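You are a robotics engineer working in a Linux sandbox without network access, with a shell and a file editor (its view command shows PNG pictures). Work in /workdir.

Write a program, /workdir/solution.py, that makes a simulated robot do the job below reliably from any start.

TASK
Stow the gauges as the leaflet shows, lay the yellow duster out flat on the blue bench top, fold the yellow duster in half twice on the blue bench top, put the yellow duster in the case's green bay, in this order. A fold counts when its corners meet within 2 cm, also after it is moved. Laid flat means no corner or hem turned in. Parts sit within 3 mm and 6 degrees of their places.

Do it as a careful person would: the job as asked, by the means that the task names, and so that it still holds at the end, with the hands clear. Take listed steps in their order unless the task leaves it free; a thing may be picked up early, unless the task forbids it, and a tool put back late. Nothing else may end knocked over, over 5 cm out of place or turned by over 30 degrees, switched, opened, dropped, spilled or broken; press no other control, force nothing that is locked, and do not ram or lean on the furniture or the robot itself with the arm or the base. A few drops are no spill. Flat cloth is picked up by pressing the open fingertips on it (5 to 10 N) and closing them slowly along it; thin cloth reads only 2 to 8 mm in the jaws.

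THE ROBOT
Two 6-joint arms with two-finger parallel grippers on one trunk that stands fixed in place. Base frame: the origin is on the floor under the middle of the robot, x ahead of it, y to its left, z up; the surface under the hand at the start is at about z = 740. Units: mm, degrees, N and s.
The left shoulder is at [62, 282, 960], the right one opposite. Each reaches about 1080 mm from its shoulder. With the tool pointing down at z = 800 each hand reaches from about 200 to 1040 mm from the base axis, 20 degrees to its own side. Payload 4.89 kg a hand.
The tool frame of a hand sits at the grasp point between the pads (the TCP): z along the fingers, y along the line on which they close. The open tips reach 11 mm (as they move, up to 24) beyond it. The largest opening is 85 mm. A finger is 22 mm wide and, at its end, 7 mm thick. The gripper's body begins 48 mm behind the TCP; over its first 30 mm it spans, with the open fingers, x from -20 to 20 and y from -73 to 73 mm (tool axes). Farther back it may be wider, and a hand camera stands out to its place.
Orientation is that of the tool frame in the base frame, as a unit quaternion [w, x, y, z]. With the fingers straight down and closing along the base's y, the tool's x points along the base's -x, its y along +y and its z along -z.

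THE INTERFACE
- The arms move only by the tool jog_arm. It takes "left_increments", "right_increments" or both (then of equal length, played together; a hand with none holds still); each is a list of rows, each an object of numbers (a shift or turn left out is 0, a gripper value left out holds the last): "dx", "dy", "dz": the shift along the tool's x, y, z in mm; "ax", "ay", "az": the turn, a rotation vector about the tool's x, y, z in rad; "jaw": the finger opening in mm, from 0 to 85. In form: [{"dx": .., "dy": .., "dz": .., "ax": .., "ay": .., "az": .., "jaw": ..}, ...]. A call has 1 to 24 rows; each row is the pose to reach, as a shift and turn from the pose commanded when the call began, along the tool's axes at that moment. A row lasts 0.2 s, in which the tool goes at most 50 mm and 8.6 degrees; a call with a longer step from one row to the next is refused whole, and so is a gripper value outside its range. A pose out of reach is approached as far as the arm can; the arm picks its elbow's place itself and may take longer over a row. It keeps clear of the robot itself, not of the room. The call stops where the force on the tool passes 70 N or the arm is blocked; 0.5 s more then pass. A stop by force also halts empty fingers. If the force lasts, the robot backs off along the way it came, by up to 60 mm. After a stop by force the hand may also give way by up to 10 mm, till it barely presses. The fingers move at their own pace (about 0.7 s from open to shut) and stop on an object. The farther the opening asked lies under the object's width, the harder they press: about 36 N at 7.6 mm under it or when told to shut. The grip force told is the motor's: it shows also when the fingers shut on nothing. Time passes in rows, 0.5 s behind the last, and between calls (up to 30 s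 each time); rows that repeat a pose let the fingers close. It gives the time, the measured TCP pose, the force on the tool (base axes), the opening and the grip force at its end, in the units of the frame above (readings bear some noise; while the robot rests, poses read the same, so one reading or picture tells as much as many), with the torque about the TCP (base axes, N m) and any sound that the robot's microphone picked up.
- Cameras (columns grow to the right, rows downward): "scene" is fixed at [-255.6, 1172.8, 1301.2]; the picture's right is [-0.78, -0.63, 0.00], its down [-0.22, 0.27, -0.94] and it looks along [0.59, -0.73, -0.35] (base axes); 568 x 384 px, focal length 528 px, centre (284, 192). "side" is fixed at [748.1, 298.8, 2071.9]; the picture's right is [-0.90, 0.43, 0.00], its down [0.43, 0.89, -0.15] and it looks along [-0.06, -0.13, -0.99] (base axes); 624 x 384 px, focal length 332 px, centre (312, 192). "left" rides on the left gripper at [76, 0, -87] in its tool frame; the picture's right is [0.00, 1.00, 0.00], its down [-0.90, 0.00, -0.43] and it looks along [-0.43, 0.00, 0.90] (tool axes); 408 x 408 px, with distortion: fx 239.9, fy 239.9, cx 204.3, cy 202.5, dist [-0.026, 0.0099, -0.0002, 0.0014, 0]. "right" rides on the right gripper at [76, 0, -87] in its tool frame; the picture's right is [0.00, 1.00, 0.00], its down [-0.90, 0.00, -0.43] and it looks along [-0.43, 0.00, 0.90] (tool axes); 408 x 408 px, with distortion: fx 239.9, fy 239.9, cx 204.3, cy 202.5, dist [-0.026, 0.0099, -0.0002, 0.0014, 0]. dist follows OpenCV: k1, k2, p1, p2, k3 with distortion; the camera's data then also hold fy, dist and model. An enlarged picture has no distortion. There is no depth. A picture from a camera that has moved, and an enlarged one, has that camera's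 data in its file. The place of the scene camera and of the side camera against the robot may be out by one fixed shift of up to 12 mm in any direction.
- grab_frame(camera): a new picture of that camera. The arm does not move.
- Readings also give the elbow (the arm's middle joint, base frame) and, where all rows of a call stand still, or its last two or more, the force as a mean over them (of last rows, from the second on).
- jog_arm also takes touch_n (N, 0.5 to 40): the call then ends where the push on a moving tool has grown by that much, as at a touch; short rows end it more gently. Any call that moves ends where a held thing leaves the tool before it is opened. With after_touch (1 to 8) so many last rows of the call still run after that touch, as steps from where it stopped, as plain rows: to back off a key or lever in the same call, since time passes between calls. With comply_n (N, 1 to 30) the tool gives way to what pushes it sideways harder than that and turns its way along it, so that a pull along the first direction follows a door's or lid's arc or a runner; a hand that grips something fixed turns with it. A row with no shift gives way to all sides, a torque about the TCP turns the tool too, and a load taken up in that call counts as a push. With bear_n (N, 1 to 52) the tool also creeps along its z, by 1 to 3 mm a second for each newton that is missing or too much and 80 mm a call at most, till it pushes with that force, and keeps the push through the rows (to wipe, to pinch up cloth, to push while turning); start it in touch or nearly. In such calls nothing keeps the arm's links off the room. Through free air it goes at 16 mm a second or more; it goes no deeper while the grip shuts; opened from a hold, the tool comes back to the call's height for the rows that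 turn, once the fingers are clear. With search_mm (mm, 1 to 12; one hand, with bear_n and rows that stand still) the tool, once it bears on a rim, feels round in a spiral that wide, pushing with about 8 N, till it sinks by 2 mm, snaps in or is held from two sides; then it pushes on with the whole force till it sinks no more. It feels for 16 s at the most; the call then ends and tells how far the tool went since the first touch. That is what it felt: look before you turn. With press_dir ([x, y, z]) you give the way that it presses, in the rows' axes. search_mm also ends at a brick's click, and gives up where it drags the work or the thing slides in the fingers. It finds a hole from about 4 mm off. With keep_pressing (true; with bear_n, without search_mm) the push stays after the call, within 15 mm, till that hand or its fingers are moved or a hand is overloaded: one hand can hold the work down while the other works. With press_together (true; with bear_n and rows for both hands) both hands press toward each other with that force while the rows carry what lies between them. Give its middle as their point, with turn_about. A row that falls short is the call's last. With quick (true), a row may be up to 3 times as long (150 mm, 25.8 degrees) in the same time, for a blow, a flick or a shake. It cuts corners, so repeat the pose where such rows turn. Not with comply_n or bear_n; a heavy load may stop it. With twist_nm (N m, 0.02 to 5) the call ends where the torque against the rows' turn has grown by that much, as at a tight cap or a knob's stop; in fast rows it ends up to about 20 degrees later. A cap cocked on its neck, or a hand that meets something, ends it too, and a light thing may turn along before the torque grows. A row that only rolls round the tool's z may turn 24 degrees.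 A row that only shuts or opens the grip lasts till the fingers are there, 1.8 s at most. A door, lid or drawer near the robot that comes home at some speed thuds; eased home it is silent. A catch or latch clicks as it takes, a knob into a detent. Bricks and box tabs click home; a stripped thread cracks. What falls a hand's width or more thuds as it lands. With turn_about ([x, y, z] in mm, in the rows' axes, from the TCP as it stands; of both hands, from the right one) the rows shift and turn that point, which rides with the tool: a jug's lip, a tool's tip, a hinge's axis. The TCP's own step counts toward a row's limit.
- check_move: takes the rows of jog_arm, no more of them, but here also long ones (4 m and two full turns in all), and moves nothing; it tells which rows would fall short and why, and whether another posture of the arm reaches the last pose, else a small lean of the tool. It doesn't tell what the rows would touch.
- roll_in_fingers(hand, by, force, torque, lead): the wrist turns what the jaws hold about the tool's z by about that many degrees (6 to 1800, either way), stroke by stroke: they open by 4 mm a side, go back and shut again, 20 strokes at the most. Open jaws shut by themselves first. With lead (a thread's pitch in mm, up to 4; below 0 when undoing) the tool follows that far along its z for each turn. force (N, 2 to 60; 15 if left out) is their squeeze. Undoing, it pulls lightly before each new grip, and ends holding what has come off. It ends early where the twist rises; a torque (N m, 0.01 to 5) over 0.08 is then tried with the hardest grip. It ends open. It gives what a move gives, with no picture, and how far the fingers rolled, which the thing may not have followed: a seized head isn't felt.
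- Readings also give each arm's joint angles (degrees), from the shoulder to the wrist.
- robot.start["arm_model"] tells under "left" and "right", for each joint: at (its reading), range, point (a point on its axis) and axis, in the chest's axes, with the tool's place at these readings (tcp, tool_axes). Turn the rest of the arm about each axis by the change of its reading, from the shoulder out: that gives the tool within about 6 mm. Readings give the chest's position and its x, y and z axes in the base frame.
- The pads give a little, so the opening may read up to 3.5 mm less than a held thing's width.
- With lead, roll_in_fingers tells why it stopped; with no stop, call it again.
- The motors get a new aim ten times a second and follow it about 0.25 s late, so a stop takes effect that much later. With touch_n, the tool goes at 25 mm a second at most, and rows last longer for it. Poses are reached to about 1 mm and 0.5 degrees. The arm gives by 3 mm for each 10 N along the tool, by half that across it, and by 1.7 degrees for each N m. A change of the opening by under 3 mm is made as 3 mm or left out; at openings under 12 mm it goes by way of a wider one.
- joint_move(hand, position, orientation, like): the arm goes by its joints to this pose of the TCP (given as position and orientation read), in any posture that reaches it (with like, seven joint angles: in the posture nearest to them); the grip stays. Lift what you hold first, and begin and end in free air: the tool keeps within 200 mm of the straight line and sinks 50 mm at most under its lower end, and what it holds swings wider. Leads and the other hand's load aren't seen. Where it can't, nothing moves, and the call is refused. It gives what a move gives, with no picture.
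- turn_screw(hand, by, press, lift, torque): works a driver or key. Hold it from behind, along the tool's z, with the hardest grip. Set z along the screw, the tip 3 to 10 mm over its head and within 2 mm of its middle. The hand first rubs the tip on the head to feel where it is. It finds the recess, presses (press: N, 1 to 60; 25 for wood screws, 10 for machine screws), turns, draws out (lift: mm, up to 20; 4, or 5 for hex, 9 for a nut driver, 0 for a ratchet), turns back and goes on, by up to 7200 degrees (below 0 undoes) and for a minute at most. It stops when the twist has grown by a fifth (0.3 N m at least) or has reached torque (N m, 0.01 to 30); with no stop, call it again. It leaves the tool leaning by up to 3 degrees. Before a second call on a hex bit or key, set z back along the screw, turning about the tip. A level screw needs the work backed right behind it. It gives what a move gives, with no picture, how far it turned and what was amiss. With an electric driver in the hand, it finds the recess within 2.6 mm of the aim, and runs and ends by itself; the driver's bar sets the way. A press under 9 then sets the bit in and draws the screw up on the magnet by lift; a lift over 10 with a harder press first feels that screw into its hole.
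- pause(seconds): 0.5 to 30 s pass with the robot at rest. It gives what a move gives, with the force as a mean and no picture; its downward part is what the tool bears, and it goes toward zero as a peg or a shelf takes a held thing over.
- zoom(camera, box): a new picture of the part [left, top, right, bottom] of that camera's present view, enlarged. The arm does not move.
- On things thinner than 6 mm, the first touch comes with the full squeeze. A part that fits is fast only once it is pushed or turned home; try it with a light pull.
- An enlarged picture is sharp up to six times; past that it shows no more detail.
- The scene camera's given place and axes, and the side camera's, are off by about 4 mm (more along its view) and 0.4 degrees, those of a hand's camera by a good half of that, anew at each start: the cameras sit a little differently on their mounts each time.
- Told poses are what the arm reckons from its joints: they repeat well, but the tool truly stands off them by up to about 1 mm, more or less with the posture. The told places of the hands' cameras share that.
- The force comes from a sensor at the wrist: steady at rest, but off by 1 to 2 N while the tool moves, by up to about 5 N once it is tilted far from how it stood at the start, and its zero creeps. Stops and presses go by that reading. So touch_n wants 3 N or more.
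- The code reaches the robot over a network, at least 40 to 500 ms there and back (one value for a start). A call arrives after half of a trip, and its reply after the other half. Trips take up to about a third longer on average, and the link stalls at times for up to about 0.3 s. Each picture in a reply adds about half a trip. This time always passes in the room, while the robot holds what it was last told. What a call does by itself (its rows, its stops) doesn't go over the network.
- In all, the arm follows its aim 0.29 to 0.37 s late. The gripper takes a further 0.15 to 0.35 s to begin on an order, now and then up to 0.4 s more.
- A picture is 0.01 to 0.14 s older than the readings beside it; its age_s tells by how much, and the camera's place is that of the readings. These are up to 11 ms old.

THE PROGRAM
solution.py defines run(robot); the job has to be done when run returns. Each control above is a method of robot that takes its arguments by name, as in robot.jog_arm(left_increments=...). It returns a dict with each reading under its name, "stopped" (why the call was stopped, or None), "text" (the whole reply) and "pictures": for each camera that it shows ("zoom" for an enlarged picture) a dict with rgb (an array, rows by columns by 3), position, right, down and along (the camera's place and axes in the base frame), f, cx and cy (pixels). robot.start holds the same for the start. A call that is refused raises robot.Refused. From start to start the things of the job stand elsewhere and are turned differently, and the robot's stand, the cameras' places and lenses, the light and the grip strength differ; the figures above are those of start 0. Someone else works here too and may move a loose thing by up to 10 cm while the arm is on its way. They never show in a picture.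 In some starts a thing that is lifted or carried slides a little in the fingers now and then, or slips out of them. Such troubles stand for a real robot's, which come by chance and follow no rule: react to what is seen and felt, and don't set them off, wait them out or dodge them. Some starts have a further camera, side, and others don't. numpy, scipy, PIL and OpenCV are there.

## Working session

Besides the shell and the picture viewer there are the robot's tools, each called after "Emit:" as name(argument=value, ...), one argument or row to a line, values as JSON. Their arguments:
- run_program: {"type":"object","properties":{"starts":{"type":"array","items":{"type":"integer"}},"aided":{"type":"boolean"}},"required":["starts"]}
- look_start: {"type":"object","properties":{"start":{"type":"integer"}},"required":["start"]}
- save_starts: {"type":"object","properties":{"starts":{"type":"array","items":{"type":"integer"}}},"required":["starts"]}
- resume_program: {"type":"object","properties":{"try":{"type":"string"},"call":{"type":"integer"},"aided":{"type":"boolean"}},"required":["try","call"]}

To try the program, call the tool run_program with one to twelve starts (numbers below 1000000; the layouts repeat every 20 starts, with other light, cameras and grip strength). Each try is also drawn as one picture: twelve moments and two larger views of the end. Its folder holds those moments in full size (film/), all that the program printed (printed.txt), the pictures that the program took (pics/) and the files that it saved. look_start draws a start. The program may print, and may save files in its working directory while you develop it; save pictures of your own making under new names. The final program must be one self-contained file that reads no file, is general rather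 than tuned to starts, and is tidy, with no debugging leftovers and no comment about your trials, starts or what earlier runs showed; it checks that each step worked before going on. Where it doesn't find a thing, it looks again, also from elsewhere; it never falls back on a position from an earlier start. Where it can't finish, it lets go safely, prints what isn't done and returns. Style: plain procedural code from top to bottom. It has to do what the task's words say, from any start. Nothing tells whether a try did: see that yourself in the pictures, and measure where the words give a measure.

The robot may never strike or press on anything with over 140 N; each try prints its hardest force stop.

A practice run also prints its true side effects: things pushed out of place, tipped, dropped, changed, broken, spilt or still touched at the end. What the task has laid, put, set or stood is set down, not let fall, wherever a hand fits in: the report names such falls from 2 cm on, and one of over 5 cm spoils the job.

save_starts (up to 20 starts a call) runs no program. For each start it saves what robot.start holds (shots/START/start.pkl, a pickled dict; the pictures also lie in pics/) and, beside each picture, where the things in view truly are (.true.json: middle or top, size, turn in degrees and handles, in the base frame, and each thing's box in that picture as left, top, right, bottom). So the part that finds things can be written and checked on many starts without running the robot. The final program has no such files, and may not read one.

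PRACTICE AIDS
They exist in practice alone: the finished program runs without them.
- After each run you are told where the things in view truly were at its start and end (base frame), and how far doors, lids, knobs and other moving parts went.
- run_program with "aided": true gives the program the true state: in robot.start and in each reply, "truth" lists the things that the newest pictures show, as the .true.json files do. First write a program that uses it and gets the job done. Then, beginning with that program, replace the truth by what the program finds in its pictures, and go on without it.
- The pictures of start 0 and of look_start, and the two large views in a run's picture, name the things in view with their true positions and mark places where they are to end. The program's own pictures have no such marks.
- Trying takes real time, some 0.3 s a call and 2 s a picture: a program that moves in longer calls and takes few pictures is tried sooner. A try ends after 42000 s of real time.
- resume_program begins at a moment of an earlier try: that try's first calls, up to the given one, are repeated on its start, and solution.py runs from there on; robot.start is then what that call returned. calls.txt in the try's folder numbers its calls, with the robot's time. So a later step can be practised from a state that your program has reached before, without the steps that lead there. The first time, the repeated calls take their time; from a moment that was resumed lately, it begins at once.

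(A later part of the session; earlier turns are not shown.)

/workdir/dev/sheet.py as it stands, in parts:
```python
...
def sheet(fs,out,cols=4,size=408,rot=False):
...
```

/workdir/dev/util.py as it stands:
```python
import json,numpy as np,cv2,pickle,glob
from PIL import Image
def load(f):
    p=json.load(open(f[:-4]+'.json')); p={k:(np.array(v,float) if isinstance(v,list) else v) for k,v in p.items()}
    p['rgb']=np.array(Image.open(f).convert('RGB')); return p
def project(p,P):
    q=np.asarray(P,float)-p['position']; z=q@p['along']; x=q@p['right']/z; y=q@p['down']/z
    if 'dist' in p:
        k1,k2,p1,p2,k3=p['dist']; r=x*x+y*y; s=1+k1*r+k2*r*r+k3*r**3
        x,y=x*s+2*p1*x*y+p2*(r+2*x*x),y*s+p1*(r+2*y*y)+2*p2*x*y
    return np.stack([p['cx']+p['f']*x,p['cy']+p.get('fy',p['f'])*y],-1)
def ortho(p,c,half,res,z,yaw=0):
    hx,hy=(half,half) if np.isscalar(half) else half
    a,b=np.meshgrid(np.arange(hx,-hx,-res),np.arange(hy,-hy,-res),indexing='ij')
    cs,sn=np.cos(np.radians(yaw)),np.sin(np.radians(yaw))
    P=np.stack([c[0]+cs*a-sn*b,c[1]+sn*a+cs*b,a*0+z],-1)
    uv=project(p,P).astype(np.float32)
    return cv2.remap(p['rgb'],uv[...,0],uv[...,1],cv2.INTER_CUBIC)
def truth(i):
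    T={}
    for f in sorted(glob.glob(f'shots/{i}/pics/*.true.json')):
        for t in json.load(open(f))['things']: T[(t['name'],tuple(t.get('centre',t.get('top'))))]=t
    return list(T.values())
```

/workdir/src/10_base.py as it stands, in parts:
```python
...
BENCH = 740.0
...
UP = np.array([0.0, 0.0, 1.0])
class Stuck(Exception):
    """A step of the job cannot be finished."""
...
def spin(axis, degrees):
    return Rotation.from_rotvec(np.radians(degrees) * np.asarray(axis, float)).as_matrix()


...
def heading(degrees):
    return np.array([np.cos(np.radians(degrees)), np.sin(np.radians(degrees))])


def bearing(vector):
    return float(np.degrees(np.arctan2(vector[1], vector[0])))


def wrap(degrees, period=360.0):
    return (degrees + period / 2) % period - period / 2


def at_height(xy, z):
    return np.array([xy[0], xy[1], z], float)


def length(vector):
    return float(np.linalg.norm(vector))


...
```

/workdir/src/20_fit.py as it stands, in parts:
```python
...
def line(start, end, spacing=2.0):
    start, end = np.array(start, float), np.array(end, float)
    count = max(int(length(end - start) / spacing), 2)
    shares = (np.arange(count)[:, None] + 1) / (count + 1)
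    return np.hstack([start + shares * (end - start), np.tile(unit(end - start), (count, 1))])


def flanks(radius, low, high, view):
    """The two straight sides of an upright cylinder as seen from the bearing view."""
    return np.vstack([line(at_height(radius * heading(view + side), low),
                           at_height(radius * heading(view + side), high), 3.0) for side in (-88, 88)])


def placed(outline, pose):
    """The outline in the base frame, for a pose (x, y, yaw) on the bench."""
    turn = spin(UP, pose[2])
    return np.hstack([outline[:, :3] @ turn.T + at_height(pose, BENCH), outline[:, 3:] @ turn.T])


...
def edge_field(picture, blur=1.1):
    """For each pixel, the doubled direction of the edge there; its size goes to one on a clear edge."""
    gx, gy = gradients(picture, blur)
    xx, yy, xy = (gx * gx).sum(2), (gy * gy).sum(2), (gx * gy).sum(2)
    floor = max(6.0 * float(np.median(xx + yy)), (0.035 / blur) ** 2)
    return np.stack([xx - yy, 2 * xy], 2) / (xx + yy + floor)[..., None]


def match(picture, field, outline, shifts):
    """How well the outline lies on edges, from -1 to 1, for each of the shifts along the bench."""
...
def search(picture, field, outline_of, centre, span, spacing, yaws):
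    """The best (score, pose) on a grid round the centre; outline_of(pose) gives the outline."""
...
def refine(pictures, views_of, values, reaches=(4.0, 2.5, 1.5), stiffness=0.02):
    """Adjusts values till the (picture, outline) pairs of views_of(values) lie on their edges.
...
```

View /workdir/v/a.png

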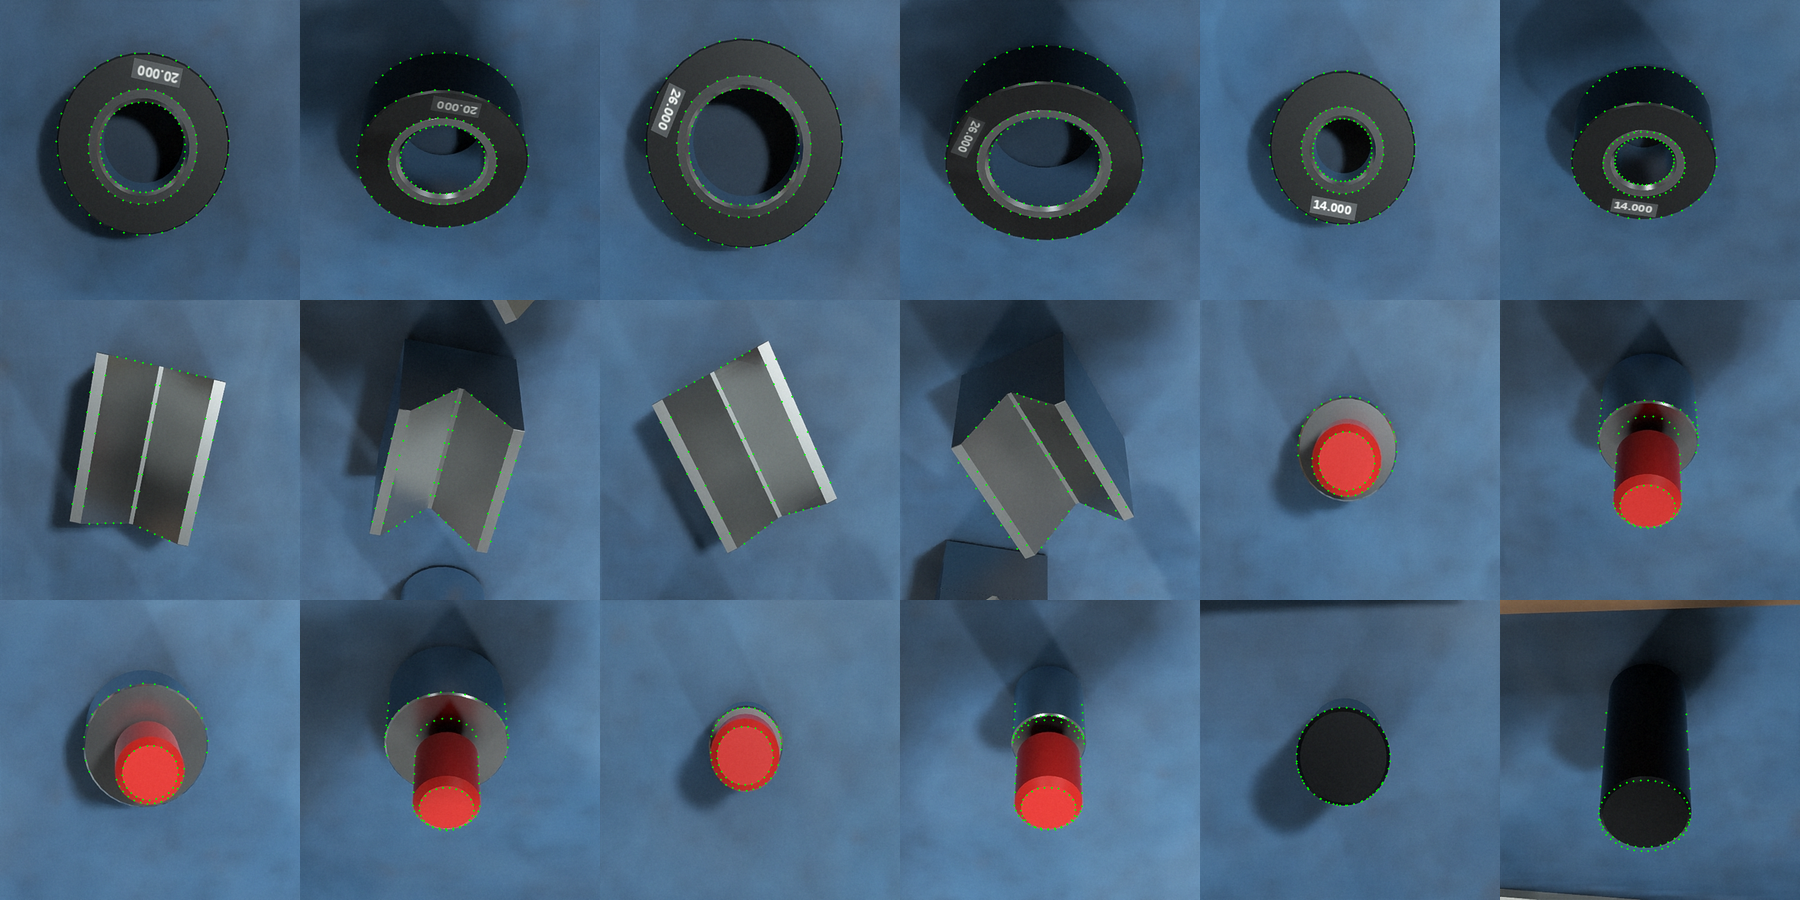

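```bash
cd /workdir; cat > src/30_things.py <<'E'
# ---------------------------------------------------------------- the things of the job
# The case's frame: origin on the bench under its middle, x toward the pockets, y to the left.

DECK = 22.0
CASE_HALF = np.array([170.0, 100.0])
BAY_MIDDLE = np.array([-71.5, 0.0])
BAY_FLOOR = 10.0


def gauge(shape, radius, height, grip, tips, seats, foot):
    """grip: width in the jaws; tips: their height on it; foot: height of its underside when stowed."""
    return SimpleNamespace(shape=shape, radius=radius, height=height, grip=grip, tips=tips, seats=seats, foot=foot)


GAUGES = {
    "small plug": gauge("plug", 8.8, 44.0, 15.0, 25.0, [(147.0, 62.0)], 10.0),
    "middle plug": gauge("plug", 11.8, 44.0, 15.0, 25.0, [(147.0, 0.0)], 10.0),
    "large plug": gauge("plug", 14.8, 44.0, 15.0, 25.0, [(147.0, -62.0)], 10.0),
    "cylinder square": gauge("cylinder", 9.8, 46.0, 19.6, 22.0, [(101.0, -78.0)], 10.0),
    "vee block": gauge("vee", 22.8, 30.0, 28.0, 15.0, [(101.0, -34.0), (101.0, 34.0)], 10.0),
    "small ring": gauge("ring", 17.0, 16.0, 34.0, 3.5, [(54.0, 62.0)], DECK),
    "middle ring": gauge("ring", 20.0, 16.0, 40.0, 3.5, [(54.0, 0.0)], DECK),
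    "large ring": gauge("ring", 23.0, 16.0, 46.0, 3.5, [(54.0, -62.0)], DECK),
}
LEAFLET_STEPS = (("plug",), ("cylinder", "vee"), ("ring",))


def gauge_outline(name, view):
    """The edges of a standing gauge that show from the bearing view, in its own frame."""
    kind = GAUGES[name]
    radius = kind.radius
    if kind.shape == "ring":
        return np.vstack([arc(radius, 15.3), arc(radius - 7.45, 16.0), arc(radius - 10.0, 15.0, spacing=3.0),
                          arc(radius, 0.3, middle=view, half=55.0)])
    if kind.shape == "plug":
        return np.vstack([arc(6.0, 44.0), arc(7.5, 42.0, middle=view + 180, half=85.0, spacing=1.2),
                          flanks(7.5, 27.0, 42.0, view),
                          arc(radius, 21.2, middle=view, half=120.0 if radius > 10 else 95.0, spacing=1.2)])
    if kind.shape == "cylinder":
        return np.vstack([arc(radius, 45.0, middle=view + 180, half=88.0, spacing=1.0),
                          arc(9.4, 45.7, middle=view, half=80.0), flanks(radius, 4.0, 44.0, view),
                          arc(radius, 0.6, middle=view, half=70.0)])
    edges = []
    for side in (1, -1):
        edges += [line((-18, 14 * side, 30), (18, 14 * side, 30)),
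                  line((-18, 11.45 * side, 30), (18, 11.45 * side, 30), 3.0),
                  line((-18, 0.5 * side, 17.4), (18, 0.5 * side, 17.4), 4.0)]
        edges += [line((18 * end, 0.5 * side, 17.4), (18 * end, 11.45 * side, 30), 1.5) for end in (1, -1)]
    return np.vstack(edges)


def standing_outline(picture, name, pose, foot=0.0):
    view = bearing(picture["position"][:2] - pose[:2]) - pose[2]
    return placed(gauge_outline(name, view) + [0, 0, foot, 0, 0, 0], pose)


def case_outline(filled=()):
    """The deck's edges and those of its seats that are still empty."""
    edges = [line((170, -98, DECK), (170, 98, DECK), 3.0), line((20, -90, DECK), (20, 90, DECK), 4.0)]
    edges += [line((22, side, DECK), (168, side, DECK), 3.0) for side in (-100, 100)]
    for kind in GAUGES.values():
        for seat in kind.seats:
            if seat in filled:
                continue
            if kind.shape == "vee":
                corners = [(seat[0] + 14.4 * a, seat[1] + 18.4 * b, DECK) for a, b in ((1, 1), (1, -1), (-1, -1), (-1, 1))]
                edges += [line(corners[k - 1], corners[k]) for k in range(4)]
            elif kind.shape == "ring":
                edges.append(arc(kind.radius - 10.4, 33.3, seat, spacing=3.0))
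            else:
                edges.append(arc(kind.radius + 0.2, DECK, seat))
    return np.vstack(edges)


def on_case(rig, point):
    """A point of the case's frame in the base frame, seen from above."""
    return rig.case[:2] + spin(UP, rig.case[2])[:2, :2] @ np.asarray(point, float)


def case_corners(rig, margin=0.0):
    return np.array([on_case(rig, (CASE_HALF + margin) * signs) for signs in ((1, 1), (1, -1), (-1, -1), (-1, 1))])


E
cat > src/40_survey.py <<'E'
# ---------------------------------------------------------------- views from above

def make_grid(low, high, cell):
    """A raster over the bench; its rows run along x, its columns along y."""
    xs, ys = (np.arange(a, b, cell) for a, b in zip(low, high))
    return SimpleNamespace(low=np.array(low, float), cell=cell, xy=np.stack(np.meshgrid(xs, ys, indexing="ij"), -1))


def cell_of(grid, xy):
    return (np.asarray(xy, float) - grid.low) / grid.cell


def read_grid(grid, values, xy):
    cells = np.round(cell_of(grid, xy)).astype(int)
    return values[np.clip(cells[..., 0], 0, values.shape[0] - 1), np.clip(cells[..., 1], 0, values.shape[1] - 1)]


def polygon_mask(grid, corners):
    mask = np.zeros(grid.xy.shape[:2], np.uint8)
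    cv2.fillConvexPoly(mask, cv2.convexHull(np.round(cell_of(grid, corners)[:, ::-1]).astype(np.int32)), 1)
    return mask > 0


def distance_to(grid, mask):
    return cv2.distanceTransform((~mask).astype(np.uint8), cv2.DIST_L2, 5) * grid.cell


def largest(mask):
    labels, count = ndimage.label(mask)
    return labels == 1 + np.bincount(labels[mask] - 1).argmax() if count else mask


def fit_rectangle(points):
    """Middle, sides and the bearing of the first side of the smallest rectangle round the points."""
    middle, sides, angle = cv2.minAreaRect(points.astype(np.float32))
    return np.array(middle), np.array(sides), angle


def from_above(picture, grid, z):
    """The picture laid on the plane at height z, and where that is not hidden by the open hand."""
    points = np.dstack([grid.xy, np.full(grid.xy.shape[:2], z)])
    pixels = project(picture, points).astype(np.float32)
    rays = points - picture["position"]
    depth = np.maximum(rays @ picture["along"], 1.0)
    x, y = rays @ picture["right"] / depth, rays @ picture["down"] / depth
    seen = (pixels.min(2) > 1) & (pixels[..., 0] < picture["rgb"].shape[1] - 2) \
        & (pixels[..., 1] < picture["rgb"].shape[0] - 2) & (np.hypot(x, y) < 1.3) \
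        & ((y < 0.11) | ((np.abs(x) < 0.28) & (y < 0.6)))
    return cv2.remap(picture["rgb"], pixels, None, cv2.INTER_LINEAR), seen


def tints(image):
    """How much bluer than red, and how much greener than red, each pixel is."""
    red, green, blue = np.moveaxis(np.log(cv2.GaussianBlur(image, (0, 0), 0.7).astype(np.float32) + 12.0), 2, 0)
    return blue - red, green - red


def is_yellow(image):
    blueness, greenness = tints(image)
    return (greenness - blueness > 0.55) & (greenness > -0.3) & (blueness < -0.5)


def is_green(image):
    blueness, greenness = tints(image)
    return (greenness > 0.2) & (greenness - blueness > 0.05)


def is_blue(image):
    blueness, greenness = tints(image)
    return (blueness > 0.13) & (blueness - greenness > 0.02) & (greenness > 0.04) & (image[..., 2] > 30)


def map_bench(rig, pictures):
    """Notes where the bench top is, where it is bare, and where the leaflet stands on it."""
    grid = rig.grid
    blue, sightings, yellow = (np.zeros(grid.xy.shape[:2]) for _ in range(3))
    for picture in pictures:
        image, seen = from_above(picture, grid, BENCH)
        blue += is_blue(image) & seen
        yellow += is_yellow(image) & seen
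        sightings += seen
    bare = largest(ndimage.binary_opening(blue > 0.4 * np.maximum(sightings, 1), iterations=5))
    if bare.sum() * grid.cell ** 2 < 2e5:
        raise Stuck("the bench top was not found")
    rig.bench = polygon_mask(grid, grid.xy[bare & ~ndimage.binary_erosion(bare)])
    rig.covered = rig.bench & ~ndimage.binary_opening(blue > 0, iterations=2) & (yellow == 0)


def spot_case(rig, pictures):
    """The case's rough pose (x, y, yaw), from its green bay and the wood round it, or None."""
    grid = rig.grid
    green, wood, sightings = (np.zeros(grid.xy.shape[:2]) for _ in range(3))
    for picture in pictures:
        image, seen = from_above(picture, grid, BENCH + DECK)
        blueness, _ = tints(image)
        green += is_green(image) & seen
        wood += (blueness < -0.2) & ~is_yellow(image) & seen
        sightings += seen
    bay = largest(ndimage.binary_opening((green > 0.5 * sightings) & rig.bench, iterations=6))
    if bay.sum() * grid.cell ** 2 < 15000:
        return None
    middle, _, angle = fit_rectangle(grid.xy[bay])
    probes = np.stack(np.meshgrid(np.arange(110.0, 220.0, 10.0), np.arange(-80.0, 81.0, 10.0)), -1).reshape(-1, 2)
    yaw = max((angle + 90.0 * k for k in range(4)), key=lambda turn: read_grid(
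        grid, wood > 0.5 * sightings, middle + probes @ spin(UP, turn)[:2, :2].T).mean())
    return np.r_[middle - BAY_MIDDLE[0] * heading(yaw), wrap(yaw)]


def spot_gauges(rig, picture, grid):
    """Small things on the bench that are less blue than their surroundings."""
    z = BENCH + 25.0
    image, seen = from_above(picture, grid, z)
    eye = picture["position"]
    box = np.array([at_height(corner, top) for corner in case_corners(rig, 3.0) for top in (BENCH, BENCH + 31)])
    case = polygon_mask(grid, eye[:2] + (box[:, :2] - eye[:2]) * ((eye[2] - z) / (eye[2] - box[:, 2:])))
    beneath = eye[:2] + (grid.xy - eye[:2]) * (eye[2] - BENCH) / (eye[2] - z)
    usable = seen & ~case & read_grid(rig.grid, rig.open_bench, beneath) & (distance_to(grid, is_yellow(image)) > 8)
    if not usable.any():
        return []
    blueness, greenness = tints(image)
    filled = np.where(usable, blueness, np.median(blueness[usable]))
    usual = cv2.medianBlur(np.clip(filled * 160, 0, 255).astype(np.uint8), int(45 / grid.cell) * 2 + 1) / 160.0
    odd = usable & (blueness < 0.55 * usual - 0.03)
    odd = ndimage.binary_fill_holes(ndimage.binary_closing(odd, iterations=int(round(3 / grid.cell))))
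    labels, count = ndimage.label(ndimage.binary_opening(odd, iterations=int(round(3 / grid.cell))))
    border = distance_to(grid, ~seen) < 3 * grid.cell
    spots = []
    for label in range(1, count + 1):
        blob = labels == label
        area = blob.sum() * grid.cell ** 2
        if 110 < area < 4500 and np.ptp(grid.xy[blob], axis=0).max() < 95 and not (blob & border).any():
            red = blob & (greenness < -0.6)
            is_red = red.sum() * grid.cell ** 2 > 70
            middle = grid.xy[red if is_red else blob].mean(0)
            height = BENCH + (38.0 if is_red else 16.0 if area > 800 else 30.0)
            middle = eye[:2] + (middle - eye[:2]) * (eye[2] - height) / (eye[2] - z)
            spots.append(SimpleNamespace(xy=middle, red=is_red, name=None, yaw=0.0, misses=0,
                                         slant=length(middle - eye[:2]) / (eye[2] - z)))
    return spots


def merge_spots(spots):
    """One spot for each thing: the one seen most nearly from above."""
    kept = []
    for spot in sorted(spots, key=lambda spot: spot.slant):
        if all(length(spot.xy - other.xy) > 27 for other in kept):
            kept.append(spot)
    return kept


def read_survey(rig, pictures):
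    map_bench(rig, pictures)
    rig.case = spot_case(rig, pictures)
    if rig.case is None:
        return
    beside_case = rig.covered & ~polygon_mask(rig.grid, case_corners(rig, 15.0))
    rig.leaflet = largest(ndimage.binary_opening(beside_case, iterations=14))
    if rig.leaflet.any():
        rig.leaflet = polygon_mask(rig.grid, rig.grid.xy[beside_case & (distance_to(rig.grid, rig.leaflet) < 30)])
    rig.open_bench = (distance_to(rig.grid, ~rig.bench) > 6) & (distance_to(rig.grid, rig.leaflet) > 4)
    grid = make_grid((280.0, -650.0), (1100.0, 650.0), 1.5)
    rig.loose = merge_spots([spot for picture in pictures for spot in spot_gauges(rig, picture, grid)])


def identify(picture, spot):
    """Fits the gauges' outlines round the spot; gives the name and pose of the one that fits, or None."""
    field = edge_field(picture, 1.3)
    ranking = []
    for name, kind in GAUGES.items():
        if (kind.shape == "plug") != spot.red:
            continue
        yaws = np.arange(0.0, 180.0, 4.0) if kind.shape == "vee" else [0.0]

        def outline_of(pose):
            return standing_outline(picture, name, pose)

        _, pose = search(picture, field, outline_of, spot.xy, 13.0, 1.0 if kind.shape == "vee" else 0.5, yaws)
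        outline = gauge_outline(name, bearing(picture["position"][:2] - pose[:2]) - pose[2])
        turns = kind.shape == "vee"
        pose, _ = refine([picture], lambda x: [(picture, placed(outline, [x[0], x[1], x[2] * turns]))], pose, (3.0, 1.5))
        pose[2] *= turns
        ranking.append((match(picture, field, outline_of(pose), np.zeros((1, 2)))[0], name, pose))
    ranking.sort(key=lambda entry: -entry[0])
    return ranking


E
cat > dev/t5.py <<'E'
import sys,time; sys.path.insert(0,'dev')
from util import *; from sheet import sheet
exec(''.join(open(f).read() for f in sorted(glob.glob('src/[1-4]*.py'))))
np.set_printoptions(precision=1,suppress=True,linewidth=160)
ims=[]
for f in sorted(glob.glob('runs/005*/data.pkl')):
    d=pickle.load(open(f,'rb')); t0=time.time()
    rig=SimpleNamespace(grid=make_grid((200.,-800.),(1300.,800.),2.5))
    read_survey(rig,d['survey'])
    T=[t for t in d['truth'] if any(k in t['name'] for k in('ring','plug','vee','cyl'))]
    print(f,rig.case,[t['centre'] for t in d['truth'] if t['name']=='wooden case'][0],len(rig.loose),round(time.time()-t0,1))
    print('   ',[round(min(length(s.xy-t['centre'][:2]) for s in rig.loose)) for t in T],[s.xy for s in rig.loose if min(length(s.xy-t['centre'][:2]) for t in T)>15], sum(s.red for s in rig.loose))
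    im=np.dstack([rig.covered*255,rig.leaflet*255,rig.bench*160]).astype(np.uint8)
    for s in rig.loose: cv2.circle(im,tuple(int(v) for v in cell_of(rig.grid,s.xy)[::-1]),8,(0,255,0),1)
    ims.append(im[::-1,::-1])
    for t,p in d['parts']:
        c=np.array(t['centre'][:2])
        sp=spot_gauges(rig,p,make_grid(c-75,c+75,1.0)); s=min(sp,key=lambda s:length(s.xy-c)) if sp else None
        if s is None: print('   NONE',t['name']); continue
        r=identify(p,s)
        print('      ',t['name'][:14].ljust(14),round(length(s.xy-c)),r[0][1].ljust(15),round(r[0][0],2),round(r[1][0],2),r[0][2][:2]-c,round(wrap(r[0][2][2]-t['yaw'],180),1) if 'vee' in t['name'] else '')
sheet(ims,'v/a.png',3,500)
E
time python3 dev/t5.py
```

```text
runs/005_start20/data.pkl [ 666.2 -118.7    1. ] [665.0, -120.0, 757.0] 10 1.6
    [249, 1, 4, 2, 2, 2, 2, 2, 4] [array([784.4, 439.2]), array([1082.1,  211.5])] 3
       large setting  2 large ring      0.93 0.49 [1.8 0.4] 
       middle setting 2 middle ring     0.93 0.64 [2.4 0.7] 
       middle master  2 middle plug     0.89 0.67 [2.  0.1] 
       small vee bloc 2 vee block       0.86 0.37 [-1.3  0.9] 1.0
       small vee bloc 7 vee block       0.91 0.21 [2.  0.4] -0.4
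       small master p 2 small plug      0.87 0.57 [3.  0.9] 
       cylinder squar 9 cylinder square 0.9 0.28 [2.6 0.3] 
       large master p 3 large plug      0.8 0.59 [-0.2  1.1] 
runs/005_start21/data.pkl [ 611.5 -217.5    0. ] [615.0, -220.0, 757.0] 9 1.6
    [1, 2, 1, 3, 2, 3, 2, 1, 3] [] 3
       middle setting 3 middle ring     0.93 0.62 [-2.3 -1.1] 
       large setting  3 large ring      0.92 0.48 [-2.5 -1.2] 
       small setting  8 small ring      0.91 0.41 [-2.3 -1.1] 
       small vee bloc 1 vee block       0.92 0.25 [-2.2 -1.1] -0.4
       cylinder squar 3 cylinder square 0.89 0.31 [-2.5 -0.8] 
       large master p 2 large plug      0.88 0.64 [-1.8 -0.8] 
       small vee bloc 3 vee block       0.88 0.25 [-2.3 -1. ] -0.0
       small master p 1 small plug      0.88 0.52 [1.2 1.3] 
runs/005_start22/data.pkl [ 516.5 -267.5    0. ] [515.0, -270.0, 757.0] 12 1.7
    [7, 6, 3, 3, 2, 2, 2, 5, 3] [array([482.4, 255.1]), array([401.4, 340.8]), array([365.9, 231.6])] 3
       small setting  5 small ring      0.93 0.44 [0.3 0.9] 
       middle setting 1 middle ring     0.94 0.68 [0.8 1.3] 
       large setting  1 large ring      0.92 0.49 [0.6 0.3] 
       cylinder squar 6 cylinder square 0.91 0.25 [0.4 1. ] 
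       small vee bloc 6 vee block       0.8 0.24 [0.1 1.3] -0.2
       small vee bloc 6 vee block       0.87 0.25 [0.5 0.5] 0.5
       small master p 1 small plug      0.9 0.56 [0.4 0.3] 
       middle master  1 middle plug     0.91 0.61 [-0.5  0.7] 
       large master p 1 large plug      0.89 0.61 [-0.7  0.5] 
runs/005_start27/data.pkl [ 560.2 -116.3    0. ] [565.0, -120.0, 757.0] 10 1.6
    [5, 3, 5, 5, 4, 3, 1, 9, 7] [array([488.3, 475.7])] 3
       large setting  4 large ring      0.91 0.54 [-4.1  1.3] 
       small setting  5 small ring      0.92 0.5 [-4.4  1.7] 
       middle setting 5 middle ring     0.91 0.6 [-4.3  1.1] 
       middle master  5 middle plug     0.84 0.6 [-3.9  1.7] 
       small master p 5 small plug      0.87 0.59 [-4.2  1.2] 
       small vee bloc 2 vee block       0.87 0.25 [-4.2  1.3] 0.1
       cylinder squar 7 cylinder square 0.89 0.26 [0.9 2.2] 
       large master p 3 large plug      0.81 0.6 [-0.4  2. ] 
       small vee bloc 5 vee block       0.81 0.24 [0.3 2.5] 0.1
runs/005_start29/data.pkl [ 564.  -218.7    0. ] [565.0, -220.0, 757.0] 13 1.5
    [5, 5, 2, 2, 1, 1, 3, 4, 3] [array([ 348.4, -269.3]), array([ 308.8, -263.9]), array([712.1, 386.5]), array([586.1, 380.6])] 2
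       large setting  3 large ring      0.81 0.51 [-2.7  0.2] 
       small setting  9 small ring      0.87 0.43 [-3.4  1.1] 
       small master p 4 small plug      0.81 0.53 [-2.6  0.6] 
       middle setting 4 middle ring     0.86 0.65 [-3.3  1.3] 
       large master p 3 large plug      0.9 0.66 [-2.8  1.1] 
       middle master  4 middle plug     0.87 0.6 [-3.4  1. ] 
       cylinder squar 3 cylinder square 0.89 0.27 [-3.3  1. ] 
       small vee bloc 3 vee block       0.85 0.22 [-2.9  1.3] -0.2
       small vee bloc 1 vee block       0.92 0.27 [-2.1  0.8] 0.3
runs/005_start36/data.pkl [ 716.5 -167.5    0. ] [715.0, -170.0, 757.0] 7 1.6
    [131, 3, 1, 114, 2, 4, 1, 4, 4] [] 2
       middle setting 1 middle ring     0.91 0.69 [0.7 0.8] 
       small vee bloc 5 vee block       0.82 0.24 [0.3 0.2] 0.6
       large master p 2 large plug      0.9 0.66 [1.1 1.3] 
       cylinder squar 6 cylinder square 0.88 0.3 [0.2 0.5] 
       small vee bloc 3 vee block       0.78 0.19 [-2.9  1.6] 0.5
       small master p 2 small plug      0.87 0.5 [-1.4  0.6] <string>:382: RuntimeWarning: overflow encountered in multiply

real	0m24.094s
user	0m21.816s
sys	0m2.372s
```

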